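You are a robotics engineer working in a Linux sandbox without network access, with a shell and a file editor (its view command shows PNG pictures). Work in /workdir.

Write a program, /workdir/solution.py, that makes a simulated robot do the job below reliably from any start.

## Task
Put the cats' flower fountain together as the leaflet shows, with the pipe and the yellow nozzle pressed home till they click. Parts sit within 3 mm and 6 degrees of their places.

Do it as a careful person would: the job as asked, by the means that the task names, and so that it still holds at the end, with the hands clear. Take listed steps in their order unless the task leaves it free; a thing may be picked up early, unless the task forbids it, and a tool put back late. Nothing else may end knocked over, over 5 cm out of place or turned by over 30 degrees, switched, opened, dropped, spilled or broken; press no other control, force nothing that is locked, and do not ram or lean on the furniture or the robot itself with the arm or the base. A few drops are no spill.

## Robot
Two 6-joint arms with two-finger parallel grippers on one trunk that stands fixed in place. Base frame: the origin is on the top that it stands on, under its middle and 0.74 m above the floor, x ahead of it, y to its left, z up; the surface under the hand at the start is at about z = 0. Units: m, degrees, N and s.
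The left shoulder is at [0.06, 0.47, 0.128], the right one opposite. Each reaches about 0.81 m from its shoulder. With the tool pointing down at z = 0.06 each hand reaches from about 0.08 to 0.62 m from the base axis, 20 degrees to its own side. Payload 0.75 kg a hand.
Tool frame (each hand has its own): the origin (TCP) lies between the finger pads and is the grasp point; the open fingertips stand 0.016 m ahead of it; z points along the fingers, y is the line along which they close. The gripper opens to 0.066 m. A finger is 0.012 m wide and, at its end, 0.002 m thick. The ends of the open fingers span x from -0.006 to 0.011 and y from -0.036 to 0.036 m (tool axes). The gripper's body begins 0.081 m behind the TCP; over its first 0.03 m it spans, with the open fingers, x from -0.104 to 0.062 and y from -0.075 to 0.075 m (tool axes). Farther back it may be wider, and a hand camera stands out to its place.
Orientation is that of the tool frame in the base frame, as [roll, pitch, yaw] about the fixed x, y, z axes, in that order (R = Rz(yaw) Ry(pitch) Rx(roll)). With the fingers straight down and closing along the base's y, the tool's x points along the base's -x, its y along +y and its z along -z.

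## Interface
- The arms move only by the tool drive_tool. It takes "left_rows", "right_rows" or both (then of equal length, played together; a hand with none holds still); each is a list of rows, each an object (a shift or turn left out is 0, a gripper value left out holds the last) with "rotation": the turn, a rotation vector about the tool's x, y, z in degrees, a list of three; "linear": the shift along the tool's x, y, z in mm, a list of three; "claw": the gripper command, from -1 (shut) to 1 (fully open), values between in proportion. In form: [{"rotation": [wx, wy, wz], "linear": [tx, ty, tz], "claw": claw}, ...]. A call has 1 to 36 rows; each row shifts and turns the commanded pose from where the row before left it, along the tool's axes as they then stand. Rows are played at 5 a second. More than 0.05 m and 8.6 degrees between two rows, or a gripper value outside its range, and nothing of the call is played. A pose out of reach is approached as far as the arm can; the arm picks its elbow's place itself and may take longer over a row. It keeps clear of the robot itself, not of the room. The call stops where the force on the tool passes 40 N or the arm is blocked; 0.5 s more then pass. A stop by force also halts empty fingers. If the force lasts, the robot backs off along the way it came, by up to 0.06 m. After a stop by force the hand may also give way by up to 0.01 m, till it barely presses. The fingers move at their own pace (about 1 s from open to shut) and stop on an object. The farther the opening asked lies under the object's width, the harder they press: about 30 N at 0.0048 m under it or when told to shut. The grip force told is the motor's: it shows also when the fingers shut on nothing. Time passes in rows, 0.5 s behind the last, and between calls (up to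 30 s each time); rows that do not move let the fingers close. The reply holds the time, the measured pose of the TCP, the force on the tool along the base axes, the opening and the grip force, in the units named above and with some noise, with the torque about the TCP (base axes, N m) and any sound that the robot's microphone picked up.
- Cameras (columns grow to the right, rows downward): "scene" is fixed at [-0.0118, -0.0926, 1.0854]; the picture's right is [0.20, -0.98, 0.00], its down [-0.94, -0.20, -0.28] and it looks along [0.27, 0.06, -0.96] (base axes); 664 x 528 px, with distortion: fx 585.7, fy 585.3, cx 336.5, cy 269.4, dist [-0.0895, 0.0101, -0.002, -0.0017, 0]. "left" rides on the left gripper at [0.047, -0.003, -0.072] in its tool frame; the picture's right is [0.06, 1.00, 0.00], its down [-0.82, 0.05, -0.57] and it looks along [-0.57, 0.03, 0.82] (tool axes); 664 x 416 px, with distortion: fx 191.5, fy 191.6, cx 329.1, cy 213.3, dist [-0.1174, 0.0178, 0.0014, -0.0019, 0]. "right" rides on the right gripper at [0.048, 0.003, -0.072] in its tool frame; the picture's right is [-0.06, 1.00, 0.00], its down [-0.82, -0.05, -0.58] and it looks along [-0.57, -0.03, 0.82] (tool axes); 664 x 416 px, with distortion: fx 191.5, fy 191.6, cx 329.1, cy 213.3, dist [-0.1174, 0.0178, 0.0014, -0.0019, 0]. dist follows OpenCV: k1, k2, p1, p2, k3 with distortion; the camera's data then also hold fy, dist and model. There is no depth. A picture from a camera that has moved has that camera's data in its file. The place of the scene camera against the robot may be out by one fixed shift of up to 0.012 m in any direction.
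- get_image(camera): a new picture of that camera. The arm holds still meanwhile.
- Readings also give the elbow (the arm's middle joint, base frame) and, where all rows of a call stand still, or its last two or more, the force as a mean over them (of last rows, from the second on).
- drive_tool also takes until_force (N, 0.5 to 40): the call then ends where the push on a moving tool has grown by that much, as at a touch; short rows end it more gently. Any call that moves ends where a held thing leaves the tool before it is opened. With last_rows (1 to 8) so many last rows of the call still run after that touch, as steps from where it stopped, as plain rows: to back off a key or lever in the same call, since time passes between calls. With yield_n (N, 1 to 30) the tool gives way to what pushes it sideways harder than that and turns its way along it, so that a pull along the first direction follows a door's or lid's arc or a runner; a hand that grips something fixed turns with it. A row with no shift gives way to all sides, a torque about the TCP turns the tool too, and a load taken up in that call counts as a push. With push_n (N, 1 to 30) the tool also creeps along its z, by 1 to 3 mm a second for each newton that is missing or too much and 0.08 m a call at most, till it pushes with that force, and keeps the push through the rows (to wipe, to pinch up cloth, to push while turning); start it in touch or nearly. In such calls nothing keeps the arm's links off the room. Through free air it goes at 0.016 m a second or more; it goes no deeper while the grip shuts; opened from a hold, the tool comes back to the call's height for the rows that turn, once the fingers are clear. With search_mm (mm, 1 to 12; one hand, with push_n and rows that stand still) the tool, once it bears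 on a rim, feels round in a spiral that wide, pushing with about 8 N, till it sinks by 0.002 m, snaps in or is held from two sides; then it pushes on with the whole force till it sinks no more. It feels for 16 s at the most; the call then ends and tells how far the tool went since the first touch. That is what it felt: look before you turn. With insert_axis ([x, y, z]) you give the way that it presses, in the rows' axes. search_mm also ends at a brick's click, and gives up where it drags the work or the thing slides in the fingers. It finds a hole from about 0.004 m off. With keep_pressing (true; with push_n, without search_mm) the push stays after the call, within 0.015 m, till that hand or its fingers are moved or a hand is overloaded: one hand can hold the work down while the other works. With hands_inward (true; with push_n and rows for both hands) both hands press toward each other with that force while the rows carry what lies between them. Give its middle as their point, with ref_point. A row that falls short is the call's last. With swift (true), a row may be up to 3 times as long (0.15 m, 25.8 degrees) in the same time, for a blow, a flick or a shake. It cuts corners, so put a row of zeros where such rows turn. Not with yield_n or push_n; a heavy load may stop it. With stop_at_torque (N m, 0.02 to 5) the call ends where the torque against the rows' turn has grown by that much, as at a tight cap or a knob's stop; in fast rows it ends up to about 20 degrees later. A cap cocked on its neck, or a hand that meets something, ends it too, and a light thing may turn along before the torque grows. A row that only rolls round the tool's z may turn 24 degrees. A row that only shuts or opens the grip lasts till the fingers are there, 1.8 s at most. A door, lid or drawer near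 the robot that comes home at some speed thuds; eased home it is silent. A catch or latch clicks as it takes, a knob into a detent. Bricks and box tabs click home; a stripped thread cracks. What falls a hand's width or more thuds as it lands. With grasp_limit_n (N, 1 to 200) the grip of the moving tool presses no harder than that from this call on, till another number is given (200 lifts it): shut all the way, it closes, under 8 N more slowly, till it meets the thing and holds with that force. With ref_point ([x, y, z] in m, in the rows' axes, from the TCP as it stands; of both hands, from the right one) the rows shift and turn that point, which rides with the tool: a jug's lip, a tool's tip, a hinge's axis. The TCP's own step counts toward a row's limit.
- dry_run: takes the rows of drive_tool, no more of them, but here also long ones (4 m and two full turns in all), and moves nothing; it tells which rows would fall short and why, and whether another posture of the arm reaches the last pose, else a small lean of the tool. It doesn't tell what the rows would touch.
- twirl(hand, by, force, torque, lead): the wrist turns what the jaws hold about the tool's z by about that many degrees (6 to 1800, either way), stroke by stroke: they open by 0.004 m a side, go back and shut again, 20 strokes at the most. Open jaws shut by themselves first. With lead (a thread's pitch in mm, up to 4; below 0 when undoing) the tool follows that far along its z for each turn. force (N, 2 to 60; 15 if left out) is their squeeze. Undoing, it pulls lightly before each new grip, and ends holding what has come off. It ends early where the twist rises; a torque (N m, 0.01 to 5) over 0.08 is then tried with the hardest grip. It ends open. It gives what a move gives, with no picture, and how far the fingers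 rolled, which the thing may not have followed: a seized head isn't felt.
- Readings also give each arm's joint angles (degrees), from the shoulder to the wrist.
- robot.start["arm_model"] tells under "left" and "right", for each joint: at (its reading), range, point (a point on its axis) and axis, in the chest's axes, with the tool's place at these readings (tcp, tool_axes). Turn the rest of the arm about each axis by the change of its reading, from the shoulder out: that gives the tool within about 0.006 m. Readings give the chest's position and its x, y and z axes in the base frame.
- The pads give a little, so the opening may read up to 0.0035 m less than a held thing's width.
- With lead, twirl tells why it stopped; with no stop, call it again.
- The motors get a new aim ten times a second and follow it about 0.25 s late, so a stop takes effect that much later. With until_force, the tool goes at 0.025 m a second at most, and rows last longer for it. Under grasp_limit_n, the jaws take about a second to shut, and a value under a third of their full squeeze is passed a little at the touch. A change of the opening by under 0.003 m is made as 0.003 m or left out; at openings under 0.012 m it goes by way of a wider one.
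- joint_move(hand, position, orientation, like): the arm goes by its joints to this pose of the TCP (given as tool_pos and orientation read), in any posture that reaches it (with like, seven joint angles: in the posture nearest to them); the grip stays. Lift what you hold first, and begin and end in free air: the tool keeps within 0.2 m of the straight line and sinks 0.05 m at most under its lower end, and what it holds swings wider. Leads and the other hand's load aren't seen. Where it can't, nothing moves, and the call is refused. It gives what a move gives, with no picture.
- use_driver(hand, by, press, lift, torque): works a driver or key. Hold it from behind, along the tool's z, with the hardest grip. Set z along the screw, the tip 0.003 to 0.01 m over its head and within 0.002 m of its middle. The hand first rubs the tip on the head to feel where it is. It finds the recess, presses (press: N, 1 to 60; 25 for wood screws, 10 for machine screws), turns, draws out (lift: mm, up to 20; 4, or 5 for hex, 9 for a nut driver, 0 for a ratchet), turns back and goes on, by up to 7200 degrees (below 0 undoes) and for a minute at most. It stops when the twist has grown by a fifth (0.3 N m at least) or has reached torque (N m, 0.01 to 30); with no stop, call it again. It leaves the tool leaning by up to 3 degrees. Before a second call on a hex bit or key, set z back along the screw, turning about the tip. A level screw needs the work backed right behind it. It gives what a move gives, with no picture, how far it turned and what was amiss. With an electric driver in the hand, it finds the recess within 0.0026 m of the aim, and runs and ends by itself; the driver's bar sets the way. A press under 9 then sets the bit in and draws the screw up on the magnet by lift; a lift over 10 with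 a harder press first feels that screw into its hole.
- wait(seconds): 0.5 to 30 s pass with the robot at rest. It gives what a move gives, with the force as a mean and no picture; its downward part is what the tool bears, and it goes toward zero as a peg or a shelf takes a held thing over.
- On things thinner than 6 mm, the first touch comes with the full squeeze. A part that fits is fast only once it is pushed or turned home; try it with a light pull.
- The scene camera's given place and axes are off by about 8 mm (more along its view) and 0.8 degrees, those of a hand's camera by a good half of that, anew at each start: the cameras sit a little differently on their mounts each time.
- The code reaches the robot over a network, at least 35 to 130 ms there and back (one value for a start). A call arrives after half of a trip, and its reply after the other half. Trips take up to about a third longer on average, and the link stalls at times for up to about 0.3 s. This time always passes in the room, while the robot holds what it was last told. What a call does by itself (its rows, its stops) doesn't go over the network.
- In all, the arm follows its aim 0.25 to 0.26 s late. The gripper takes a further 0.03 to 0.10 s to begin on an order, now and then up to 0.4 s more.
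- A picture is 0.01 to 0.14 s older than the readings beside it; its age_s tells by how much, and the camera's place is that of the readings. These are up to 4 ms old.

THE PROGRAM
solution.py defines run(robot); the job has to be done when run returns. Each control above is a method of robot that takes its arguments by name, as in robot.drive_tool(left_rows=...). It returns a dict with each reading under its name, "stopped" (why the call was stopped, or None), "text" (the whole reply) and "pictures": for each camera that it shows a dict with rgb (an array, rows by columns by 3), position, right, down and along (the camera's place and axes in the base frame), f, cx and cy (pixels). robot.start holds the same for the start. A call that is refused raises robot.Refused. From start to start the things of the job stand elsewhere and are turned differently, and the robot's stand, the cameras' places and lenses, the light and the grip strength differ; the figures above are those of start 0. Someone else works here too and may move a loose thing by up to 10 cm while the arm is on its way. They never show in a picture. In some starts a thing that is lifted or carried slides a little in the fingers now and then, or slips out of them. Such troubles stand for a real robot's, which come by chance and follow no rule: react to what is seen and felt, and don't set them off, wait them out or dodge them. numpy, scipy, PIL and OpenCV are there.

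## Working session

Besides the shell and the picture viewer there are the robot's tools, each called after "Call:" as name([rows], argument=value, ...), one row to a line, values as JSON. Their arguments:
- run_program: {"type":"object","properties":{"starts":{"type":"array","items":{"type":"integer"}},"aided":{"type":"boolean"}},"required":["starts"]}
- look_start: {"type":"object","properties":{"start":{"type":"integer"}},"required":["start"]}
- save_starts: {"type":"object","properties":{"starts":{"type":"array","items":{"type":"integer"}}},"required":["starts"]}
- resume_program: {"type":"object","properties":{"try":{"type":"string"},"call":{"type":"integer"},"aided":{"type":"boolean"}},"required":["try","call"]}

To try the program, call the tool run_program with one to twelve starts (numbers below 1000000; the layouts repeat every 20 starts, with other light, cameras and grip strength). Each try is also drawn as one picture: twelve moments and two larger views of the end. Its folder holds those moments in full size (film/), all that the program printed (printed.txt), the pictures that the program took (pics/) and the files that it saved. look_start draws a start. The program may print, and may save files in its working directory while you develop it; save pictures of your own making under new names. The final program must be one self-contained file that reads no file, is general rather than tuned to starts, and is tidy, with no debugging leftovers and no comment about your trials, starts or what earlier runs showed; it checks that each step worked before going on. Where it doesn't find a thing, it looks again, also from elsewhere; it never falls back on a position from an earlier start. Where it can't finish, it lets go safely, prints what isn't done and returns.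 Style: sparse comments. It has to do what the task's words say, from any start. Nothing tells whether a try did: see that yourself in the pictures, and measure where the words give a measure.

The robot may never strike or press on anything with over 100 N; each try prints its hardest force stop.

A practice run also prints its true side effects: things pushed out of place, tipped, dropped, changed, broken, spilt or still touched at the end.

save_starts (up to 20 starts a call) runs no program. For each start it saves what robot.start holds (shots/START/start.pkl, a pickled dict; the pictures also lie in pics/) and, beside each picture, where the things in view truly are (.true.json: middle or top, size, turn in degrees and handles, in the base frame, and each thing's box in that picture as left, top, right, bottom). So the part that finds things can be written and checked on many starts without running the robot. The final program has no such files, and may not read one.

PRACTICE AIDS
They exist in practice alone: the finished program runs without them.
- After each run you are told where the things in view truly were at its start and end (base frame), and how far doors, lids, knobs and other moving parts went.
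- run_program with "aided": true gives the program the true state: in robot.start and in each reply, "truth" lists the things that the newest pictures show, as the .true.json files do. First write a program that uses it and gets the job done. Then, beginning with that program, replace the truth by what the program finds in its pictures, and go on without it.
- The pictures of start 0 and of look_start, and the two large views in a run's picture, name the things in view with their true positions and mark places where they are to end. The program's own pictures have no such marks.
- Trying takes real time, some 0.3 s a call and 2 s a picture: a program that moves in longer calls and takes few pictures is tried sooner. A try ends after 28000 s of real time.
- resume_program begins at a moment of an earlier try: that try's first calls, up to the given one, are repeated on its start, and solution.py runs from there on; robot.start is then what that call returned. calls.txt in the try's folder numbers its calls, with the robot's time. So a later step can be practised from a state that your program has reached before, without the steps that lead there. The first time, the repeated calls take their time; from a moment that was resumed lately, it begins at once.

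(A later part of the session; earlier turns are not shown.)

```bash
cd /workdir && for r in runs/042_*; do echo "--- $r"; sed -n '/INJECT HANG/,/== advance sponge/p' $r/trace.txt | grep -v "astray\|miss\|vote\|judge\|guess" | sed -E 's/ (bas|spo|pip|hol|fil|cov|flo|noz)[:!][0-9./*]+(\([^)]*\))?//g' | cut -c1-130 | head -34; done
```

```text
--- runs/042_start241
== INJECT HANG [33.0, 4] 18.8
#43 t76.5 l 7  [ 260.6  356.8   83.0] F [-1.4 -0.7 -4.4] w18.8  
#44 LEFT pum!0.29/88/2.5
#45 t78.7 l 6  [ 259.9  359.0  154.2] F [-0.1  0.4 -4.9] w18.8  
== plan pump [270.0 -31.0   6.0]/-153 call 45
== put pump left call 45
#46 t82.7 l 17  [262.3 -37.6 147.1] F [-6.7 16.2 -4.5] w18.8  
#47 LEFT pum!0.29/85/6.4
== set_down pump left [ 254.2  360.5    4.0]/-90 call 47
#48 t84.3 l 3  [262.5 -37.6 157.4] F [-4.7 10.8 -3.4] w18.8  
#49 t85.9 l 5  [262.6 -37.6 157.3] F [-3.9  9.1 -3.2] w18.8  
== set_down pump left [ 254.2  360.5    4.0]/-90 call 49
#50 t87.3 l 4  [263.1 -37.7 178.0] F [-6.1 14.0 -5.0] w18.8  
#51 t91.3 l 17  [ 250.1  353.7  173.0] F [ 4.8 -4.3  0.5] w18.8  
#52 LEFT pum:0.88/97/1.6(-4.2 3.2 -0.9 y0.6 t4/5)
#53 t94.8 l 12  [ 259.3  360.3   67.7] F [-1.3 -0.4 14.9] w18.8  
#54 t97.2 l 9  [ 264.5  355.8   65.0] F [ 1.5 -1.6  4.4] w18.8 stopped in row 9 (left hand): the force on the tool passed its limi
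== release left None call 54
#55 t98.6 l 4  [ 265.7  355.0   64.9] F [-4.6  4.3  8.7] w18.8  
#56 t100.2 l 3 grip [ 267.8  353.7   65.5] F [-2.1  2.4  6.4] w47.5  
#57 t102.4 l 8  [ 269.7  351.7   94.5] F [ 1.0  1.4 -4.3] w47.9  
#58 LEFT pum:0.95/132/3.5*0.24(-4.9 3.5 -1.5 y0.9 t2/2)
#59 t104.6 l 5  [ 269.4  351.2  140.2] F [ 0.4 -1.5 -5.1] w47.9  
#60 LEFT pum:0.92/138/0.4(-4.9 3.6 -1.6 y0.9 t2/2)
== TROUBLE in set_down the pump has slipped in the fingers
== TROUBLE in put the pump has slipped in the fingers
== TROUBLE in advance the pump has slipped in the fingers
== advance pump call 60
== recover pump call 60
#61 t109.6 l 20  [ 283.9  430.5  239.9] F [-5.0 -0.5 -4.2] w47.9  
#62 SCENE
== confirm pump call 62
#63 t115.6 l 10  [ 273.6  345.0  162.8] F [ 0.2  1.4  3.0] w47.9  
#64 LEFT
--- runs/042_start243
== INJECT HANG [38.9, 3] 18.599999999999998
#43 t76.8 l 7  [ 282.0  364.2   76.1] F [-0.7 -0.1 -5.8] w18.6  
#44 LEFT pum!0.37/46/3.7
#45 t79.2 l 7  [ 281.7  365.5  153.6] F [-0.4 -0.9 -5.1] w18.6  
== plan pump [315.6 -38.9   6.0]/-6 call 45
== put pump left call 45
#46 t83.2 l 16  [ 314.6   17.7  146.3] F [-6.2 11.5 -3.4] w18.6  
#47 t84.8 l 5  [ 314.6   17.5  146.4] F [-5.4  9.7 -3.5] w18.6  
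== set_down pump left [ 268.1  361.7    4.0]/-91 call 47
#48 t86.2 l 4  [ 315.2   17.3  171.1] F [-0.4  1.0 -5.7] w18.6  
#49 t90.5 l 18  [ 278.4  358.8  173.8] F [ 5.6 -3.4  0.2] w18.6  
#50 LEFT pum:0.75/62/3.6(-7.8 2.6 -0.8 y2.2 t1/1)
#51 t94.3 l 13  [ 281.5  362.8   58.0] F [ 0.5 -0.9  3.4] w18.6  
#52 t96.5 l 8  [ 282.2  362.8   51.0] F [-1.3 -1.3 12.8] w18.6  
== release left None call 52
#53 t98.0 l 4  [ 282.2  362.9   51.2] F [-3.4  1.9 -1.8] w18.6  
#54 t99.6 l 3 grip [ 283.1  362.2   51.1] F [ 2.5  0.0 -2.8] w53.6  
#55 t101.8 l 8  [ 283.8  361.5   83.1] F [-0.8  1.1 -4.1] w53.6  
#56 LEFT pum:0.92/100/1.7(-8.3 3.0 -0.9 y0.1 t1/0)
#57 t104.1 l 6  [ 283.6  361.8  137.3] F [ 0.1  1.1 -5.4] w53.6  
#58 LEFT pum:0.97/100/1.1(-8.4 2.9 -0.7 y0.1 t1/0)
== TROUBLE in put the pump has slipped in the fingers
== TROUBLE in advance the pump has slipped in the fingers
== advance pump call 58
== recover pump call 58
#59 t106.8 l 9  [ 287.5  440.4  239.7] F [ 0.3 -2.3 -2.9] w53.6  
#60 SCENE
== confirm pump call 60
#61 t113.0 l 10  [ 295.2  346.3  149.4] F [-5.5  4.1 -2.0] w53.6  
#62 LEFT
#63 t119.8 l 14  [ 268.4  392.7  148.5] F [ 2.9 -2.1  1.4] w53.6  
#64 LEFT
#65 t125.0 l 21  [ 245.2  345.7  150.2] F [-2.1  4.8 -2.7] w53.6  
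#66 LEFT
--- runs/042_start246
== INJECT HANG [39.199999999999996, 3] 18.700000000000003
#44 t77.8 l 8  [ 267.5  472.4   76.6] F [-0.5  1.5 -5.0] w18.7  
#45 LEFT pum!0.23/74/4.6
#46 t80.2 l 7  [ 265.9  473.4  151.1] F [-0.9  0.3 -6.1] w18.7  
== plan pump [ 293.7   55.9    6.0]/-99 call 46
== put pump left call 46
#47 t82.6 l 9  [ 279.2  299.0  148.2] F [-4.8  4.4 -3.2] w18.7  
#48 t84.2 l 5  [ 279.5  298.7  148.4] F [-4.0  5.7 -2.0] w18.7  
== set_down pump left [ 271.5  467.9    4.8]/-92 call 48
#49 t85.6 l 4  [ 279.3  298.7  174.6] F [-0.2 -0.7 -6.0] w18.7  
#50 t88.2 l 10  [ 266.6  464.0  173.3] F [ 3.8 -1.1  1.3] w18.7  
#51 LEFT pum:0.71/99/3.8(7.5 4.6 -0.9 y0.4 t1/1)
#52 t92.1 l 12  [ 266.7  474.7   60.3] F [ 0.8 -0.1  3.1] w18.7  
#53 t94.3 l 8  [ 266.9  472.5   51.7] F [-1.2  1.7 13.7] w18.7  
== release left None call 53
#54 t95.7 l 4  [ 266.6  472.4   51.9] F [-3.7  0.6 -3.3] w18.7  
#55 t97.3 l 3 grip [ 267.0  472.7   52.1] F [-4.1  0.9 -0.5] w53.7  
#56 t99.5 l 8  [ 268.9  473.5   84.0] F [-1.7  0.6 -4.5] w53.7  
#57 LEFT pum:0.92/112/0.7(7.4 4.7 -1.7 y0.3 t1/0)
#58 t101.5 l 5  [ 268.7  473.7  137.9] F [ 0.1 -0.3 -4.7] w53.7  
#59 LEFT pum:0.96/100/0.7(7.3 4.8 -1.7 y0.3 t1/0)
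== TROUBLE in put the pump has slipped in the fingers
== TROUBLE in advance the pump has slipped in the fingers
== advance pump call 59
== recover pump call 59
#60 t104.1 l 8  [ 275.6  437.7  234.4] F [-5.3  2.6 -5.4] w53.7  
#61 SCENE
== confirm pump call 61
#62 t109.7 l 8  [ 289.1  470.4  147.8] F [ 0.3 -1.5  3.5] w53.7  
#63 LEFT
#64 t116.4 l 14  [ 247.8  492.7  144.3] F [ 5.3 -0.3  1.0] w53.7  
#65 LEFT
#66 t121.6 l 21  [ 247.8  444.8  145.0] F [-3.5  3.3 -4.0] w53.7  
#67 LEFT
--- runs/042_start252
== INJECT HANG [33.099999999999994, 1] 18.700000000000003
#41 t71.4 l 4  [ 270.4  344.5   67.0] F [-0.7 -1.2 -5.6] w18.7  
#42 t73.0 l 5  [ 270.7  344.4   67.4] F [ 0.3 -1.2 -5.0] w18.7  
== set_down pump left [ 266.5  343.4    5.7]/-88 call 42
#43 t75.2 l 8  [ 270.0  344.3  175.4] F [ 0.8 -0.1 -6.5] w18.7  
#44 t76.8 l 5  [ 270.8  335.2  172.8] F [-4.9  3.5 -4.2] w18.7  
#45 LEFT pum:0.89/61/3.8(-4.0 6.1 1.0 y0.3 t1/1)
#46 t80.4 l 12  [ 268.9  344.9   62.2] F [-0.3 -0.7  2.7] w18.7  
#47 t82.5 l 7  [ 272.2  344.9   55.8] F [-2.0  0.2 11.8] w18.7  
== release left None call 47
#48 t83.9 l 4  [ 272.0  345.0   56.0] F [-1.6  0.4 -2.9] w18.7  
#49 t85.5 l 3 grip [ 271.7  345.1   56.2] F [-1.0 -0.3 -2.8] w47.5  
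#50 t87.5 l 7  [ 272.3  343.9   88.7] F [-0.7 -1.7 -4.9] w47.5  
#51 LEFT pum:0.96/96/0.5(-4.3 6.4 0.2 y0.3 t0/0)
#52 t89.4 l 5  [ 272.2  343.9  139.4] F [ 0.1 -0.4 -5.5] w47.5  
#53 LEFT pum:0.96/100/0.4(-4.3 6.4 0.2 y0.4 t0/0)
== TROUBLE in fetch the pump has slipped in the fingers
== TROUBLE in advance the pump has slipped in the fingers
== advance pump call 53
== recover pump call 53
#54 t94.4 l 21  [ 286.1  433.1  236.4] F [-4.8 -1.2 -4.2] w47.5  
#55 SCENE
== confirm pump call 55
#56 t100.4 l 10  [ 291.6  327.8  156.7] F [-4.9  4.0 -3.0] w47.5  
#57 LEFT
#58 t106.7 l 13  [ 266.4  376.4  156.3] F [ 4.2 -3.7  0.9] w47.5  
#59 LEFT
#60 t112.0 l 21  [ 236.4  328.7  155.0] F [-3.8  4.7 -3.4] w47.5  
#61 LEFT
#62 LEFT pum:0.84/140/0.3(-3.9 6.2 -1.3 y0.3 t0/0)
== confirm -> True
== fetch pump call 62
== plan pump [279.7 -50.0   5.9]/-111 call 62
#63 t127.9 l 19  [ 273.3  334.7  154.6] F [-4.1  2.1 -2.4] w47.5  
```

```bash
cd /workdir && ls && ls dev src && wc -l src/*.py && cat src/p6_task.py
```

```text
dev
final_030.py
final_040.py
pics
runs
shots
solution.py
src
src_025
src_030
src_031
src_033
src_old
start0
dev:
T4.pkl
T4b.pkl
base0.py
bench.py
build.py
c1.py
c10.py
c11.py
c12.py
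c2.py
c3.py
c4.py
c5.py
c6.py
c7.py
c8.py
c9.py
cal.py
cams_007_start1.pkl
cams_007_start10.pkl
crop.py
e1.py
e2.py
e3.py
e4.py
e5.py
end.py
end2.py
ins.py
kin.py
lib.py
mont.py
moved.py
noz.py
noz2.py
noz3.py
noz4.py
noz5.py
par.pkl
par2.pkl
pj.py
pl.py
plot.py
rel.py
sh.py
snap.py
sum.py
t1.py
t10.py
t11.py
t12.py
t13.py
t14.py
t15.py
t16.py
t17.py
t18.py
t19.py
t2.py
t20.py
t21.py
t22.py
t3.py
t4.py
t5.py
t6.py
t7.py
t8.py
t9.py
tr.sh
tt.py
tz.py
vw.py
world.py
wrap.py
x_adrift.py
x_cheat.py
x_cover.py
x_drop.py
x_dry.py
x_fric.py
x_hang.py
x_install.py
x_press.py
x_straddle.py
x_weak.py
x_weakres.py
z1.py
z10.py
z2.py
z3.py
z4.py
z5.py
z6.py
z7.py
z8.py
z8b.py
z9.py

src:
p1_shapes.py
p2_vision.py
p3_arm.py
p4_eyes.py
p5_plan.py
p6_task.py
  310 src/p1_shapes.py
  292 src/p2_vision.py
  255 src/p3_arm.py
  264 src/p4_eyes.py
  211 src/p5_plan.py
  560 src/p6_task.py
 1892 total


# ---------------------------------------------------------------- the job

# A part's place in the basin, and how far above it the part meets what guides it.
SEATS = {
    'pump': ((8, 0, 6), 8),
    'sponge': ((47, 0, 6), 8),
    'pipe': ((0, 0, 36), 11),
    'holder': ((0, 0, 54), 80),
    'filter': ((56.5, 0, 3.9), 5),
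    'cover': ((0, 0, 79), 53),
    'flower': ((0, 0, 107), 27),
    'nozzle': ((0, 0, 126), 9),
}
THREADED = ('holder', 'cover', 'flower', 'nozzle')
ASIDE = [(0, 0), (0, 0), (1.3, 0), (-1.3, 0), (0, 1.3), (0, -1.3)]
LOOKOUTS = [np.array([x, y, 10]) for x in (290, 400, 190) for y in (0, 150, -150, 300, -300, 450, -450)]


class Job:
    def __init__(self, robot):
        self.robot, self.belief = robot, Belief()
        self.arms = [Arm(robot, self.belief, name, self.on_reply) for name in ('left', 'right')]
        names = 'basin pump sponge pipe holder filter filter cover flower nozzle tray tray cup'.split()
        self.parts = [Part(self.belief, name) for name in names]
        self.basin, self.pump, _, self.pipe, self.holder, _, _, self.cover = self.parts[:8]
        self.steps, self.trays, self.cup = self.parts[1:10], self.parts[10:12], self.parts[12]
        self.eyes = Eyes(robot, self.belief, self.arms, self.parts)
        self.planner = Planner(self.arms, self.parts)
        self.done, self.clicks, self.adrift = [], 0, False

    def on_reply(self, reply):
        heard = str(reply.get('heard'))
        self.clicks += heard.count('snap') - heard.count('pop')
        for arm in self.arms:
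            arm.read(reply)

    def other(self, arm):
        return self.arms[arm is self.arms[0]]

    # Moving and looking

    def rise(self, arm):
        missing = self.planner.ceiling(arm.load) - arm.lowest(arm.tool.world)
        if missing > 4:
            self.check(arm, arm.slide(shift(z=missing) @ arm.tool.world, 18))

    def go(self, arm, goal):
        if apart(goal, arm.tool.world) > 12:
            self.rise(arm)
            self.check(arm, arm.travel(goal))

    def check(self, arm, reply):
        if reply['stopped']:
            arm.drive([{}] * 5)
        self.check_grip(arm)
        if reply['stopped']:
            raise Trouble(f'the {arm.name} arm was {reply["stopped"]}')

    def rest(self, *arms):
        for arm in arms:
            self.go(arm, shift(280, 440 * arm.side, 240) @ DOWN)

    def view(self, target, slant, *wanted, side=0):
        """Looks at a place with the nearest free hand that can."""
        for arm in sorted(self.arms, key=lambda arm: -arm.side * target[1]):
            if not arm.load:
                self.rest(self.other(arm))
                tool = self.planner.lookout(arm, target, self.other(arm).balls(), slant, side)
                if tool is not None:
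                    self.go(arm, tool)
                    return self.eyes.look(arm.camera, *wanted)
        return self.eyes.look(self.eyes.scene)

    def search(self, parts):
        """Looks for parts from above, then from ever more places, till a hand's camera has seen each."""
        hints = [tray.middle for tray in self.trays if tray.known] + LOOKOUTS
        views = [(target, slant) for slant in (12, 32) for target in hints]
        self.rest(*self.arms)
        picture = self.eyes.look(self.eyes.scene)
        for _ in range(len(views)):
            for part in parts:
                if not part.known:
                    self.eyes.find(picture, part)
            parts = [part for part in parts if not (picture.camera.arm and picture.sure(part))]
            if not parts:
                return
            found = [part for part in parts if part.known]
            target, slant = (found[0].middle, 12) if found else views.pop(0)
            picture = self.view(target, slant, *found)
            if found and found[0] not in picture.seen:
                found[0].known = False
        raise Trouble('not found: ' + ', '.join(part.name for part in parts))

    def orient(self, part):
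        """Settles which way round a part stands whose outline is the same both ways."""
        votes = 0
        for slant in (None, 8, 20, 0, 30):
            picture = self.eyes.look(self.eyes.scene) if slant is None else self.view(part.middle, slant, part)
            votes += self.eyes.turned(picture, part)
            if slant is not None and abs(votes) > 25:
                break
        if votes > 0:
            part.move(turn(Z, 180))

    def survey(self):
        for arm in self.arms:
            self.eyes.calibrate(arm)
        self.search([self.cover, self.holder, self.basin])
        self.rest(*self.arms)
        picture = self.eyes.look(self.eyes.scene)
        for tray, part in zip(self.trays, (self.cover, self.holder)):
            self.eyes.find_tray(picture, tray, part)
        self.orient(self.basin)
        self.search(sorted((part for part in self.steps if not part.known), key=lambda part: -part.shape.size))
        self.cup.parent, self.cup.known = self.pipe, True
        self.cup.attach(None)
        self.orient(self.pump)

    def recover(self, part):
        """Finds a part that has fallen or was moved, however it lies."""
        lost = np.append(part.middle[:2], 30)
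        self.rest(*self.arms)
        for target in [None, lost] + sorted(LOOKOUTS, key=lambda target: norm(target - lost)):
            picture = self.eyes.look(self.eyes.scene) if target is None else self.view(target, 10)
            guesses = self.eyes.guess(picture, part, lost)
            if guesses and guesses[0][0] > 0.5 and self.confirm(part, guesses):
                return
        raise Trouble(f'the {part.name} is nowhere to be seen')

    def confirm(self, part, guesses):
        """Looks at the best guess from three sides, and adopts the pose that suits all views."""
        middle, views = part.shape.middle, []
        target = carry(guesses[0][1], middle)
        for slant, side in ((5, 0), (28, -40), (28, 40)):
            picture = self.view(target, slant, side=side)
            guesses = guesses if views else guesses + self.eyes.guess(picture, part, target)
            views.append((picture, picture.camera.world, self.eyes.viewer(picture, part)))
        verdicts = [self.eyes.judge(part, views, T) for _, T in guesses if norm((carry(T, middle) - target)[:2]) < 100]
        upright = 0.04 if part.dropped else 0.12
        merit, T = max(verdicts, key=lambda verdict: verdict[0] + upright * (tilt_of(verdict[1]) < 10))
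        part.known = merit > 0.5
        if part.known:
            part.reset(None, T, spread(2.5, 2.5, 3, 3))
            missed = self.eyes.look(picture.camera, part).missed
            part.flatten()
            # It may have knocked its neighbours away.
            for other, fit in missed.items():
                if other in self.steps and other is not part and other.state == 'loose' and fit.quality < 0.2:
                    self.lose(other)
        return part.known

    def find_fountain(self):
        """Finds the basin again, with all that is in it."""
        top = self.cover if self.cover in self.done else self.basin
        self.rest(*self.arms)
        for slant in (12, 25, 5, 35):
            self.basin.loosen(spread(40, 0, 0, 12))
            self.eyes.look(self.eyes.scene, top)
            if self.view(self.basin.middle, slant, top).sure(top):
                self.adrift = False
                return
        raise Trouble('the basin is nowhere to be seen')

    # Taking

    def take(self, part):
        """Shuts a hand on a part, and tells which."""
        try:
            arm, grasp, *_ = self.planner.plan(part, self.seat(part))
        except Trouble:
            self.lose(part)
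            raise
        self.rest(self.other(arm))
        self.go(arm, self.planner.above(part, part.world, grasp.T))
        arm.grip(grasp.opening)
        try:
            self.approach(arm, part, grasp)
            arm.grip(0, grasp.squeeze)
            if not 0.55 * grasp.width < arm.width < grasp.width + 5:
                arm.grip(grasp.opening)
                raise Trouble(f'the grip on the {part.name} failed')
        except Trouble:
            if part.known:
                part.shunned.append((arm, grasp.T))
            self.rise(arm)
            self.lose(part)
            raise
        self.hold(arm, part, grasp)
        return arm

    def fetch(self, part):
        arm = self.take(part)
        arm.slide(shift(z=25) @ arm.tool.world, 5)
        self.inspect(arm, [arm.camera])
        self.rise(arm)

    def approach(self, arm, part, grasp):
        """Brings the open fingers down round a part, looking on the way."""
        seen, lift = False, (arm.tool.world - part.world @ grasp.T)[2, 3]
        for k, height in enumerate((min(45, lift), 12, 0)):
            picture = self.eyes.look(arm.camera, part)
            seen |= part in picture.seen
            if part in picture.missed or k and not seen:
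                part.known = False
                raise Trouble(f'the {part.name} is not where it was')
            reply = arm.slide(shift(z=height) @ part.world @ grasp.T, 12 if height else 5)
            if reply['stopped'] or arm.force[2] > 15:
                raise Trouble(f'the hand is blocked over the {part.name}')
        self.eyes.look(arm.camera, part)
        arm.settle(part.world @ grasp.T, 1.2, grasp.pad)
        if grasp.depth < 8:
            arm.slide(shift(z=-2) @ part.world @ grasp.T, 1, touching=True)
        self.eyes.look(arm.camera, part)

    def hold(self, arm, part, grasp):
        """Closing has centred the part between the fingers and set it square to them."""
        arm.load, arm.held_width = part, arm.width
        part.state, part.grasp, part.origin = 'held', grasp, part.world
        if part.name == 'sponge' and not grasp.yaw % 180:
            part.shape = SHAPES['squeezed sponge']
        part.attach(arm.tool)
        part.loosen(spread(0.7, 0.5, 1.5, 1.5))
        closing, pad = grasp.T[:3, 1], carry(grasp.T, grasp.pad)
        ways = [np.append(closing, np.cross(pad, closing)) / 0.2, np.append((0, 0, 0), np.cross(Z, closing)) / (0.5 * DEG)]
        if len(GRIPS[part.name][1]) < len(ROUND):
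            ways.append(np.append((0, 0, 0), Z) / (0.7 * DEG))
        self.belief.constrain(part, arm.tool, inv(grasp.T), np.transpose(ways) @ ways)

    def lose(self, part):
        part.attach(None)
        part.state, part.known, part.shape = 'loose', False, SHAPES[part.name]

    def check_grip(self, arm):
        part = arm.load
        if not part or arm.width > 0.7 * arm.held_width:
            return
        arm.drive([{}] * 5)
        part.dropped, place = True, carry(inv(self.seat(part)), part.world[:3, 3])
        if arm.width > 4 and (norm(place[:2]) > 10 or place[2] > SEATS[part.name][1]):
            # It still hangs at the fingertips.
            slid = carry(part.world, part.shape.hull)[:, 2].max() - carry(arm.tool.world, 11 * Z)[2]
            arm.held_width = arm.width
            part.move(shift(*-max(0, slid) * part.world[2, :3]))
            part.loosen(spread(2, 3, 5, 5))
            self.set_down(part, arm, part.origin)
        else:
            arm.load = None
            arm.grip(part.grasp.opening)
        self.lose(part)
        raise Trouble(f'the {part.name} has slipped in the fingers')

    def inspect(self, arm, cameras, *wanted):
        """Looks how the load lies in the fingers."""
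        self.check_grip(arm)
        arm.load.loosen(spread(0.2, 0.2, 0.3, 0.25))
        pictures = []
        for camera in cameras:
            clear = any(picture.sure(arm.load, 0.68) for picture in pictures)
            pictures.append(self.eyes.look(camera, *wanted, *([] if clear else [arm.load])))
        return pictures

    # Putting

    def seat(self, part):
        place = SEATS[part.name][0]
        if part.name == 'filter':
            return self.holder.world @ turn(Z, 180 * (self.steps.index(part) % 2)) @ shift(*place)
        return self.basin.world @ shift(*place)

    def depth(self, part):
        return part.world[2, 3] - self.seat(part)[2, 3]

    def goal(self, part, height):
        """The tool's pose that holds the part this far above its seat."""
        T = shift(z=height) @ level(self.seat(part)) @ turn(Z, part.turned)
        if part.name in THREADED:
            axis = carry(self.pipe.world, Z * (T[2, 3] - self.pipe.world[2, 3]).clip(0, 98))
            guided = np.interp(SEATS[part.name][1] - height, (12, 30), (1, 0.3))
            T[:2, 3] += guided * (axis - T[:3, 3])[:2]
        elif part is self.pipe:
            T[:2, 3] = carry(self.pump.world, np.array([-8, 0, 41]))[:2]
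        return shift(*part.aside) @ T @ inv(part.T)

    def post(self, arm, part, high):
        """Sets the other hand where its camera sees the part go in."""
        helper, low = self.other(arm), self.goal(part, 0)
        poses, hull = [high, low] + arm.route(arm.tool.world, high), part.shape.hull
        balls = [arm.balls(T, arm.angles(T)[0]) for T in poses]
        balls += [(carry(T @ part.T, hull), np.full(len(hull), 5)) for T in poses]
        target = (self.goal(part, SEATS[part.name][1]) @ part.T)[:3, 3]
        tool = self.planner.lookout(helper, target, [np.concatenate(some) for some in zip(*balls)], 55)
        if tool is None:
            self.rest(helper)
            return []
        self.go(helper, tool)
        self.eyes.look(helper.camera, self.basin)
        return [helper.camera]

    def watch(self, arm, cameras, strict=False):
        family = [self.basin] + self.done
        pictures = self.inspect(arm, cameras, *family)
        if strict and not any(picture.sure(part) for picture in pictures for part in family):
            pictures.append(self.eyes.look(self.eyes.scene, *family))
        seen = [part for picture in pictures for part in family if part in picture.seen]
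        missed = [part for picture in pictures for part in family if part in picture.missed]
        if not seen and (strict or missed) or strict and len(missed) > len(seen):
            self.adrift = True
            raise Trouble('the basin is not where it was')
        return pictures

    def put(self, part, arm):
        mouth, cameras = SEATS[part.name][1], [arm.camera]
        part.aside = (0, 0)
        high = self.planner.above(part, self.goal(part, 0) @ part.T, inv(part.T))
        if part.name in THREADED or part is self.pipe:
            self.rise(arm)
            cameras += self.post(arm, part, high)
        else:
            self.rest(self.other(arm))
        self.go(arm, high)
        pictures = self.watch(arm, cameras, True)
        if part in pictures[0].missed and not any(part in picture.seen for picture in pictures):
            self.set_down(part, arm, part.origin)
            part.dropped = True
            self.lose(part)
            raise Trouble(f'the {part.name} lay askew in the fingers')
        for height in (mouth + 16, mouth + 6):
            arm.slide(self.goal(part, height), 8)
            self.watch(arm, cameras)
        for attempt, part.aside in enumerate(ASIDE):
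            self.align(part, arm, mouth + 3.5)
            if self.insert(part, arm, cameras, attempt):
                return self.release(arm, self.basin)
            arm.slide(shift(z=max(2, mouth + 6 - self.depth(part))) @ arm.tool.world, 3, touching=True)
            arm.load.loosen(spread(0.5, 0.7, 1.5, 1))
            self.watch(arm, cameras)
        part.shunned.append((arm, inv(part.T)))
        raise Trouble(f'the {part.name} does not go in')

    def align(self, part, arm, height):
        """Brings the part over its place in like strokes, in which the joints' friction repeats."""
        goal = self.goal(part, height)
        for k in range(5):
            arm.stroke(goal, 1 / (k + 1.5))
            miss = (arm.tool.world @ part.T - goal @ part.T)[:3, 3]
            if norm(miss * (1, 1, 0.15)) < 0.6 + 0.15 * k:
                return

    def lower(self, part, arm, end):
        """Lowers a part step by step; False if it bears on something first."""
        height = self.depth(part)
        while height > end:
            height = max(end, height - (6 if 9 < height < SEATS[part.name][1] - 5 else 3))
            arm.slide(self.goal(part, height), 1.5, touching=True)
            self.check_grip(arm)
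            if self.depth(part) - height > (3 if arm.force[2] > 7 else 6.5):
                return False
        return True

    def nudge(self, part, arm, cameras):
        """Slides a plate that bears on the basin's rim away from its high side."""
        for step in (1.5, 2.5):
            if 2.5 < self.depth(part) < 8.5:
                way = 60 * part.world[:2, 2] + (self.seat(part) - part.world)[:2, 3]
                arm.slide(shift(*step * way / norm(way)) @ self.goal(part, -5), 1.5, touching=True)
                self.inspect(arm, cameras)

    def insert(self, part, arm, cameras, attempt):
        if part.name in ('holder', 'cover'):
            if not self.lower(part, arm, 37 if part is self.holder else 13):
                return False
            self.watch(arm, cameras)
        self.lower(part, arm, -5)
        if self.depth(part) > 3.5 and attempt % 3 == 1 and part.name in ('pump', 'pipe', 'filter'):
            arm.feel()
        firm, wedged = part.name in CLICKING and part.grasp.sound, False
        if firm and not self.clicked(part) and self.depth(part) < CLICKING[part.name]:
            arm.press(self.goal(part, 0), lambda: self.clicked(part))
            wedged = self.depth(part) < 5
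            # It may have slid up in the fingers.
            part.move(shift(z=max(0, (0 if self.clicked(part) else 2.5) - self.depth(part))))
            part.loosen(spread(0.5, 1.5, 1.5, 1))
        self.inspect(arm, cameras)
        if part is self.cover:
            self.nudge(part, arm, cameras)
        return wedged or self.clicked(part) or not firm and self.depth(part) < CLICKING.get(part.name, 2.8)

    def wedged(self, part):
        """Whether a part that clicks stands so far in that pulling it would lift the pump."""
        T = inv(self.seat(part)) @ part.world
        return part.name in CLICKING and part.state != 'held' and norm(T[:2, 3]) < 6 and T[2, 3] < 6 and tilt_of(T) < 12

    def press_again(self, part):
        """Takes a part anew where it stands, and presses it home."""
        part.pressed_again = True
        arm = self.take(part)
        part.turned, part.aside = yaw_of(part.world) - yaw_of(self.seat(part)), (0, 0)
        self.insert(part, arm, [arm.camera], 0)
        self.release(arm, self.basin)

    def push(self, part):
        """Presses a part home with the shut fingers on its top."""
        arm, touch = self.planner.presser(part)
        part.shunned.append((arm, touch.T))
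        self.rest(self.other(arm))
        self.go(arm, shift(z=45) @ part.world @ touch.T)
        if not self.eyes.look(arm.camera, part, self.basin).seen:
            self.adrift = True
            raise Trouble('the basin is not where it was')
        for height in (25, 12):
            self.check(arm, arm.slide(shift(z=height) @ part.world @ touch.T))
            self.eyes.look(arm.camera, part)
        arm.grip(0)
        arm.settle(shift(z=4) @ part.world @ touch.T, 1, touch.pad, 4)
        arm.slide(shift(z=-1) @ part.world @ touch.T, 1.5, touching=True)
        arm.press(part.world @ touch.T, lambda: self.clicked(part))
        arm.slide(shift(z=30) @ arm.tool.world, 6)
        arm.grip(40)
        part.loosen(spread(0.5, 2.5, 70 / part.shape.size, 1))
        picture = self.eyes.look(arm.camera, part)
        if not self.clicked(part):
            self.shown_seated(part, [picture])
        elif tilt_of(part.world) > 6:
            print(f'The {part.name} has clicked in aslant.')

    def clicked(self, part):
        return part.name in CLICKING and self.clicks > (part is not self.pipe)

    def release(self, arm, parent):
        part, opening = arm.load, arm.load.grasp.opening
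        arm.relax()
        arm.load = None
        part.attach(parent)
        part.loosen(spread(0.7, 1, 1, 1.5))
        part.state, part.shape = 'put', SHAPES[part.name]
        for _ in range(3):
            arm.grip(opening)
            if arm.width > opening - 4:
                break
            arm.grip(part.grasp.width + 1)
            arm.slide(shift(z=4) @ arm.tool.world, 2)
        arm.slide(shift(z=30) @ arm.tool.world, 6)
        part.loosen(spread(0.5, 0.7, 0.7, 1))
        pictures = [self.eyes.look(arm.camera, part)]
        self.rise(arm)
        pictures.append(self.eyes.look(arm.camera, part))
        if part is self.pump and tilt_of(part.world) < 10 and self.eyes.turned(pictures[-1], part) > 10:
            part.move(turn(Z, 180))
        return pictures

    def set_down(self, part, arm, place):
        self.rest(self.other(arm))
        self.go(arm, self.planner.above(part, place, inv(part.T)))
        self.inspect(arm, [arm.camera])
        arm.slide(shift(z=8) @ place @ inv(part.T), 12)
        arm.slide(shift(z=-2) @ place @ inv(part.T), 2, touching=True)
        self.check_grip(arm)
        self.release(arm, None)
        part.flatten()
        part.state = 'loose'

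    # Checking

    def astray(self, part):
        T, period = inv(self.seat(part)) @ part.world, part.shape.period
        return (norm(T[:2, 3]) > 3.5 or not -4.5 < T[2, 3] < 2.2 or tilt_of(T) > (2.2 if part.shape.size > 60 else 4.5)
                or bool(period) and abs(wrap(yaw_of(T), period)) > 4.5)

    def shown_seated(self, part, pictures):
        """Whether the pictures show the part in its place; in doubt, more are taken."""
        for slant in (25, 45):
            if any(picture.sure(part) for picture in pictures) and not self.astray(part):
                break
            pictures = pictures + [self.view(part.middle, slant, part, self.basin)]
        if not any(part in picture.seen for picture in pictures):
            self.lose(part)
        return part.known and not self.astray(part)

    def seated(self, part, pictures):
        """Whether the part is home, by its click if it has one; if so, that is added to the belief."""
        if not (self.clicked(part) if part.name in CLICKING else self.shown_seated(part, pictures)):
            return False
        T = shift(*(inv(self.basin.world) @ self.seat(part))[:3, 3]) @ turn(Z, yaw_of(part.T))
        sigma = spread(1.3, 0.4, 1 if part.name in CLICKING else 0.4, 1e3)
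        if not part.known or self.astray(part):
            part.reset(self.basin, T, spread(1.3, 1, 1.5, 1))
        self.belief.constrain(part, self.basin, T, np.diag(sigma ** -2))
        part.state, part.known = 'seated', True
        return True

    def advance(self, part):
        """Takes the part one step nearer to its place; True once it sits there."""
        for arm in self.arms:
            self.check_grip(arm)
        if self.clicked(part):
            for arm in self.arms:
                if arm.load:
                    self.release(arm, self.basin)
            return self.seated(part, [])
        if self.adrift:
            self.find_fountain()
        if not part.known:
            self.recover(part)
            for other in self.steps:
                with contextlib.suppress(Trouble):
                    if not other.known:
                        self.recover(other)
        if self.wedged(part):
            # A grip keeps the part upright; fingertips on its top can push harder.
            (self.push if part.pressed_again else self.press_again)(part)
            return False
        if part.state != 'held':
            self.fetch(part)
        seat = self.seat(part)
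        arm, _, place, home = self.planner.plan(part, seat)
        if not home:
            self.set_down(part, arm, place)
            return False
        part.turned = yaw_of(place) - yaw_of(seat)
        if self.seated(part, self.put(part, arm)):
            return True
        part.shunned.append((arm, part.grasp.T))
        return False

    def install(self, part):
        for _ in range(18):
            try:
                if self.advance(part):
                    return self.done.append(part)
            except Trouble as trouble:
                print(f'Trouble with the {part.name}: {trouble}.')
        raise Trouble(f'the {part.name} would not go into its place')

    def work(self):
        self.survey()
        for part in self.steps:
            self.install(part)

    def withdraw(self):
        """Puts back what a hand still holds, and takes both hands away."""
        for arm in self.arms * 2:
            with contextlib.suppress(Trouble, self.robot.Refused):
                if arm.load:
                    self.set_down(arm.load, arm, arm.load.origin)
        for arm in self.arms * 2:
            with contextlib.suppress(Trouble, self.robot.Refused):
                self.rest(arm)


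def run(robot):
    job = Job(robot)
    try:
        job.work()
    except Exception as trouble:
        print(f'Stopped: {trouble}. Not in place:', ', '.join(part.name for part in job.steps if part not in job.done))
    else:
        print('The fountain is put together.')
    job.withdraw()
```

```bash
cd /workdir && cat dev/tr.sh && ls runs/042_start241 && bash dev/tr.sh 042_start241 44 70 pum
```

```text
#!/bin/bash
# tr.sh run from to keep-regex : trace lines by call number, only the fits of the named parts
python3 - "$@" <<'P'
import sys,re,glob
run=glob.glob('/workdir/runs/'+sys.argv[1])[0]; a,b=int(sys.argv[2]),int(sys.argv[3]); keep=sys.argv[4].split(',') if len(sys.argv)>4 else None; n=0
for l in open(run+'/trace.txt'):
    m=re.match(r'#(\d+)',l)
    if m: n=int(m.group(1))
    if not a<=n<=b or re.match(r'(left|right|chest)',l): continue
    if keep: l=re.sub(r' (bas|pum|spo|pip|hol|fil|cov|flo|noz)[:!][\d./]+(\([^)]*\))?',lambda m:m.group(0) if m.group(1) in keep else '',l)
    l=re.sub(r"'insert_axis': \[[^]]*\]",'',l).replace("; the commanded pose is now the measured one",'').replace("{'grasp_limit_n': 200}",'grip'); l=re.sub(r"'stopped in row[^}]*","",l); l=re.sub(r' +',' ',l).replace('[ ','[')
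    print(l.rstrip()[:300])
P
calls.txt
ck_105_recover.pkl
ck_128_put.pkl
ck_136_insert.pkl
ck_149_advance.pkl
ck_173_advance.pkl
ck_191_put.pkl
ck_201_insert.pkl
ck_27_advance.pkl
ck_45_put.pkl
ck_60_advance.pkl
ck_60_recover.pkl
ck_69_recover.pkl
ck_78_recover.pkl
ck_87_recover.pkl
ck_96_recover.pkl
film
film.png
log.pkl
o0005.jpg
o0007.jpg
o0010.jpg
o0012.jpg
o0014.jpg
o0015.jpg
o0017.jpg
o0019.jpg
o0021.jpg
o0024.jpg
o0025.jpg
o0027.jpg
o0030.jpg
o0032.jpg
o0034.jpg
o0036.jpg
o0037.jpg
o0044.jpg
o0047.jpg
o0052.jpg
o0058.jpg
o0060.jpg
o0062.jpg
o0064.jpg
o0066.jpg
o0068.jpg
o0069.jpg
o0071.jpg
o0073.jpg
o0075.jpg
o0077.jpg
o0078.jpg
o0080.jpg
o0082.jpg
o0084.jpg
o0086.jpg
o0087.jpg
o0089.jpg
o0091.jpg
o0093.jpg
o0095.jpg
o0096.jpg
o0098.jpg
o0100.jpg
o0102.jpg
o0104.jpg
o0105.jpg
o0107.jpg
o0109.jpg
o0111.jpg
o0113.jpg
o0114.jpg
o0117.jpg
o0119.jpg
o0121.jpg
o0123.jpg
o0124.jpg
o0127.jpg
o0130.jpg
o0132.jpg
o0134.jpg
o0143.jpg
o0147.jpg
o0149.jpg
o0152.jpg
o0154.jpg
o0156.jpg
o0158.jpg
o0159.jpg
o0162.jpg
o0165.jpg
o0171.jpg
o0173.jpg
o0178.jpg
o0180.jpg
o0182.jpg
o0184.jpg
o0187.jpg
o0190.jpg
o0194.jpg
o0196.jpg
o0198.jpg
o0208.jpg
o0212.jpg
o0214.jpg
pics
printed.txt
s0005.pkl
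s0007.pkl
s0010.pkl
s0012.pkl
s0014.pkl
s0015.pkl
s0017.pkl
s0019.pkl
s0021.pkl
s0024.pkl
s0025.pkl
s0027.pkl
s0030.pkl
s0032.pkl
s0034.pkl
s0036.pkl
s0037.pkl
s0044.pkl
s0047.pkl
s0052.pkl
s0058.pkl
s0060.pkl
s0062.pkl
s0064.pkl
s0066.pkl
s0068.pkl
s0069.pkl
s0071.pkl
s0073.pkl
s0075.pkl
s0077.pkl
s0078.pkl
s0080.pkl
s0082.pkl
s0084.pkl
s0086.pkl
s0087.pkl
s0089.pkl
s0091.pkl
s0093.pkl
s0095.pkl
s0096.pkl
s0098.pkl
s0100.pkl
s0102.pkl
s0104.pkl
s0105.pkl
s0107.pkl
s0109.pkl
s0111.pkl
s0113.pkl
s0114.pkl
s0117.pkl
s0119.pkl
s0121.pkl
s0123.pkl
s0124.pkl
s0127.pkl
s0130.pkl
s0132.pkl
s0134.pkl
s0143.pkl
s0147.pkl
s0149.pkl
s0152.pkl
s0154.pkl
s0156.pkl
s0158.pkl
s0159.pkl
s0162.pkl
s0165.pkl
s0171.pkl
s0173.pkl
s0178.pkl
s0180.pkl
s0182.pkl
s0184.pkl
s0187.pkl
s0190.pkl
s0194.pkl
s0196.pkl
s0198.pkl
s0208.pkl
s0212.pkl
s0214.pkl
solution.py
trace.txt
#44 LEFT pum!0.29/88/2.5
#45 t78.7 l 6 [259.9 359.0 154.2] F [-0.1 0.4 -4.9] w18.8
== plan pump [270.0 -31.0 6.0]/-153 call 45
== put pump left call 45
#46 t82.7 l 17 [262.3 -37.6 147.1] F [-6.7 16.2 -4.5] w18.8
#47 LEFT pum!0.29/85/6.4
== set_down pump left [254.2 360.5 4.0]/-90 call 47
#48 t84.3 l 3 [262.5 -37.6 157.4] F [-4.7 10.8 -3.4] w18.8
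#49 t85.9 l 5 [262.6 -37.6 157.3] F [-3.9 9.1 -3.2] w18.8
== set_down pump left [254.2 360.5 4.0]/-90 call 49
#50 t87.3 l 4 [263.1 -37.7 178.0] F [-6.1 14.0 -5.0] w18.8
#51 t91.3 l 17 [250.1 353.7 173.0] F [4.8 -4.3 0.5] w18.8
#52 LEFT pum:0.88/97/1.6(-4.2 3.2 -0.9 y0.6 t4/5)
#53 t94.8 l 12 [259.3 360.3 67.7] F [-1.3 -0.4 14.9] w18.8
#54 t97.2 l 9 [264.5 355.8 65.0] F [1.5 -1.6 4.4] w18.8 stopped in row 9 (left hand): the force on the tool passed its limit at 40 N (the readings are from after the stop)
== release left None call 54
#55 t98.6 l 4 [265.7 355.0 64.9] F [-4.6 4.3 8.7] w18.8
#56 t100.2 l 3 grip [267.8 353.7 65.5] F [-2.1 2.4 6.4] w47.5
#57 t102.4 l 8 [269.7 351.7 94.5] F [1.0 1.4 -4.3] w47.9
#58 LEFT pum:0.95/132/3.5*0.24(-4.9 3.5 -1.5 y0.9 t2/2)
#59 t104.6 l 5 [269.4 351.2 140.2] F [0.4 -1.5 -5.1] w47.9
#60 LEFT pum:0.92/138/0.4(-4.9 3.6 -1.6 y0.9 t2/2)
 vote pump -41
== TROUBLE in set_down the pump has slipped in the fingers
== TROUBLE in put the pump has slipped in the fingers
== TROUBLE in advance the pump has slipped in the fingers
== advance pump call 60
== recover pump call 60
#61 t109.6 l 20 [283.9 430.5 239.9] F [-5.0 -0.5 -4.2] w47.9
#62 SCENE
 guess scene 0.72[252 358 33] u[-0.1 0.0 1.0] 0.72[254 360 22] u[-0.0 0.0 1.0] 0.69[260 361 28] u[0.2 1.0 0.1] TRUE ([0.257, 0.353, 0.036], 2)
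== confirm pump call 62
#63 t115.6 l 10 [273.6 345.0 162.8] F [0.2 1.4 3.0] w47.9
#64 LEFT
 guess left 0.85[252 357 32] u[-0.0 -0.0 1.0] 0.84[256 359 44] u[1.0 -0.1 0.0] 0.80[252 357 20] u[0.1 -0.0 -1.0] TRUE ([0.257, 0.353, 0.036], 2)
#65 t122.3 l 14 [249.6 384.6 166.1] F [4.7 -2.5 2.4] w47.9
#66 LEFT
#67 t127.5 l 21 [221.3 346.5 159.3] F [-2.0 4.4 -4.0] w47.9
#68 LEFT
 judge 0.81 [252 357 35] u[-0.0 -0.0 1.0]
 judge 0.80 [252 357 35] u[-0.0 -0.0 1.0]
 judge 0.55 [258 357 28] u[-0.0 1.0 -0.0]
 judge 0.80 [252 357 35] u[-0.0 -0.0 1.0]
 judge 0.55 [258 358 27] u[-0.0 -1.0 -0.1]
 judge 0.50 [249 357 28] u[-0.0 1.0 -0.2]
 judge 0.56 [258 357 27] u[-0.0 1.0 -0.1]
 judge 0.42 [254 360 24] u[-0.9 -0.1 -0.5]
 judge 0.46 [245 348 15] u[0.3 -1.0 -0.0]
 judge 0.34 [254 366 23] u[1.0 0.2 -0.1]
 judge 0.75 [253 358 23] u[-0.0 0.0 -1.0]
 judge 0.56 [258 358 27] u[-0.0 -1.0 -0.1]
 judge 0.54 [252 351 25] u[0.9 -0.0 -0.3]
 judge 0.43 [244 362 43] u[-0.6 -0.8 -0.0]
 judge 0.48 [257 356 47] u[-1.0 -0.2 0.1]
 judge 0.46 [255 359 30] u[1.0 -0.0 0.0]
 judge 0.63 [253 357 22] u[-0.0 0.0 -1.0]
 judge 0.81 [252 357 35] u[-0.0 -0.0 1.0]
 judge 0.56 [255 362 43] u[1.0 -0.1 0.0]
 judge 0.75 [253 358 23] u[0.0 -0.0 -1.0]
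 judge 0.55 [255 362 43] u[-1.0 0.1 0.0]
 judge 0.56 [244 361 43] u[-1.0 -0.1 -0.0]
 judge 0.38 [244 365 42] u[0.3 0.9 -0.0]
 judge 0.54 [252 357 28] u[-0.0 -0.9 -0.3]
 judge 0.45 [251 360 23] u[-0.9 -0.0 -0.5]
 judge 0.48 [244 361 43] u[1.0 0.1 -0.0]
 judge 0.54 [255 362 43] u[1.0 -0.1 0.0]
 judge 0.56 [258 358 27] u[-0.0 -1.0 -0.1]
 judge 0.56 [258 357 27] u[-0.0 1.0 -0.1]
 judge 0.75 [253 358 23] u[-0.0 0.0 -1.0]
 judge 0.57 [258 357 27] u[-0.0 1.0 -0.1]
 judge 0.44 [253 358 15] u[0.2 -0.5 -0.9]
 judge 0.53 [253 357 35] u[0.0 -0.0 1.0]
#69 LEFT pum:0.80/140/0.6(-4.6 4.1 -1.0 y0.9 t3/2)
== confirm -> True
== recover sponge call 69
#70 t141.0 l 10 [285.3 433.3 241.0] F [-5.5 -0.3 -4.7] w47.9
```

```bash
cd /workdir && cat runs/042_start241/printed.txt | tail -30; cat dev/x_hang.py; cat dev/pl.py; python3 dev/pl.py 042_start241 0 400
```

```text
Trouble with the pump: the pump has slipped in the fingers.
The fountain is put together.
calls 215 t 408.2 cpu 77
# stages a pump that hangs by its outlet; stops after the sponge
_hold2,_follow2=Job.hold,Arm.follow
def hold(s,arm,part,grasp):
    _hold2(s,arm,part,grasp)
    if part.name=='pump' and not part.dropped:
        w=arm.held_width; way=part.world[:3,:3]@np.array([-8,0,D.rng.uniform(16,20)])
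        arm.grip(grasp.opening+16); _follow2(arm,[arm.angles(shift(z=way[2])@arm.tool.world)[0]]*2); _follow2(arm,[arm.angles(shift(*way[:2])@arm.tool.world)[0]]*2); arm.grip(0)
        arm.held_width=arm.width; D.hang=[w,int(D.rng.integers(1,5))]; say('== INJECT HANG',D.hang,arm.width)
def follow(s,path,**k):
    if s.load and getattr(D,'hang',None):
        D.hang[1]-=1
        if not D.hang[1]:
            s.held_width=D.hang[0]; D.hang=None; return _follow2(s,path[:max(1,int(len(path)*D.rng.uniform(.4,1)))],**k)
    return _follow2(s,path,**k)
Job.hold,Arm.follow=hold,follow
_inspect=Job.inspect
Job.inspect=lambda s,arm,cameras,*w: [s.eyes.look(c,*w) for c in cameras] if getattr(D,'hang',None) else _inspect(s,arm,cameras,*w)
def work(s):
    s.survey()
    for part in s.steps[:2]: s.install(part)
Job.work=work
# pl.py run t0 t1 : pictures of a run without logs;  pl.py run - n,n,n [cols] : contact sheet of these calls
import glob,json,os,sys,cv2,numpy as np
run='/workdir/runs/'+sys.argv[1]
gi=[c for c in (l.split() for l in open(run+'/calls.txt')) if c[3]=='get_image']
pics=sorted(glob.glob(run+'/pics/*.png'),key=lambda p:int(os.path.basename(p).split('_')[0]))[3:]
M={int(c[0]):(float(c[1]),p) for c,p in zip(gi,pics)}
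if sys.argv[2]!='-':
    print(' '.join('%d:%.0f:%s(%d,%d,%d)'%(n,t,p.split('_')[-1][0],*[1000*x for x in json.load(open(p[:-4]+'.json'))['position']]) for n,(t,p) in M.items() if float(sys.argv[2])<=t<=float(sys.argv[3])))
else:
    ims=[]
    for n in map(int,sys.argv[3].split(',')):
        im=cv2.imread(M[n][1]); im=im[30:290,172:492] if im.shape[0]<500 else im[60:320,172:492]
        im=cv2.resize(im,None,fx=1.3,fy=1.3,interpolation=cv2.INTER_CUBIC); cv2.putText(im,'%d %s'%(n,M[n][1].split('_')[-1][0]),(4,18),0,.6,(0,0,255),2); ims.append(im)
    c=int(sys.argv[4]) if len(sys.argv)>4 else 4
    ims+=[ims[0]*0]*(-len(ims)%c); cv2.imwrite('/tmp/a.png',np.vstack([np.hstack(ims[i:i+c]) for i in range(0,len(ims),c)]))
1:0:l(366,367,305) 2:0:r(297,-67,303) 5:7:s(78,149,1073) 7:12:l(351,318,232) 10:18:r(346,-379,227) 12:22:r(263,-68,248) 14:27:s(78,149,1073) 15:28:s(78,149,1073) 17:33:r(261,-51,244) 19:37:s(78,149,1073) 21:44:r(221,-355,219) 24:50:l(226,257,258) 25:51:s(78,149,1073) 27:54:l(230,371,230) 30:60:l(251,402,226) 32:62:l(253,403,148) 34:64:l(251,402,117) 36:66:l(253,401,105) 37:67:l(253,401,105) 44:77:l(255,408,151) 47:83:l(306,-12,216) 52:91:l(244,406,240) 58:102:l(259,410,156) 60:105:l(259,409,202) 62:110:s(78,149,1073) 64:116:l(240,362,239) 66:122:l(227,447,220) 68:128:l(162,327,218) 69:138:l(162,326,219) 71:141:s(78,149,1073) 73:146:l(213,255,226) 75:151:l(240,343,203) 77:156:l(129,256,203) 78:160:l(129,256,203) 80:164:s(78,149,1073) 82:169:l(230,205,263) 84:174:l(262,288,238) 86:179:l(143,209,240) 87:180:l(143,209,240) 89:184:s(78,149,1073) 91:188:l(342,267,233) 93:192:l(340,356,209) 95:197:l(263,242,210) 96:199:l(263,242,210) 98:202:s(78,149,1073) 100:207:l(243,126,221) 102:212:l(272,185,212) 104:217:l(181,135,214) 105:220:l(181,135,215) 107:224:s(78,149,1073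) 109:230:l(344,135,247) 111:235:l(364,231,217) 113:240:l(245,127,223) 114:243:l(245,126,223) 117:249:l(242,399,226) 119:252:l(247,396,160) 121:253:l(247,395,129) 123:255:l(247,395,117) 124:256:l(247,395,117) 127:260:l(249,396,143) 130:266:l(309,-12,219) 132:270:l(313,-3,125) 134:272:l(311,-9,131) 143:288:l(311,-9,108) 147:294:l(313,-9,140) 149:296:l(313,-9,214) 152:307:l(141,230,182) 154:310:l(142,227,109) 156:312:l(142,225,75) 158:313:l(142,226,64) 159:314:l(142,226,64) 162:318:l(143,225,91) 165:327:l(103,-132,175) 171:337:l(105,-130,87) 173:340:l(105,-128,159) 178:352:r(118,-224,226) 180:355:r(117,-227,146) 182:356:r(119,-225,114) 184:358:r(117,-227,101) 187:361:r(118,-226,100) 190:366:r(118,-226,125) 194:372:r(201,-70,221) 196:377:r(202,-68,130) 198:379:r(200,-72,120) 208:396:r(200,-70,103)
```

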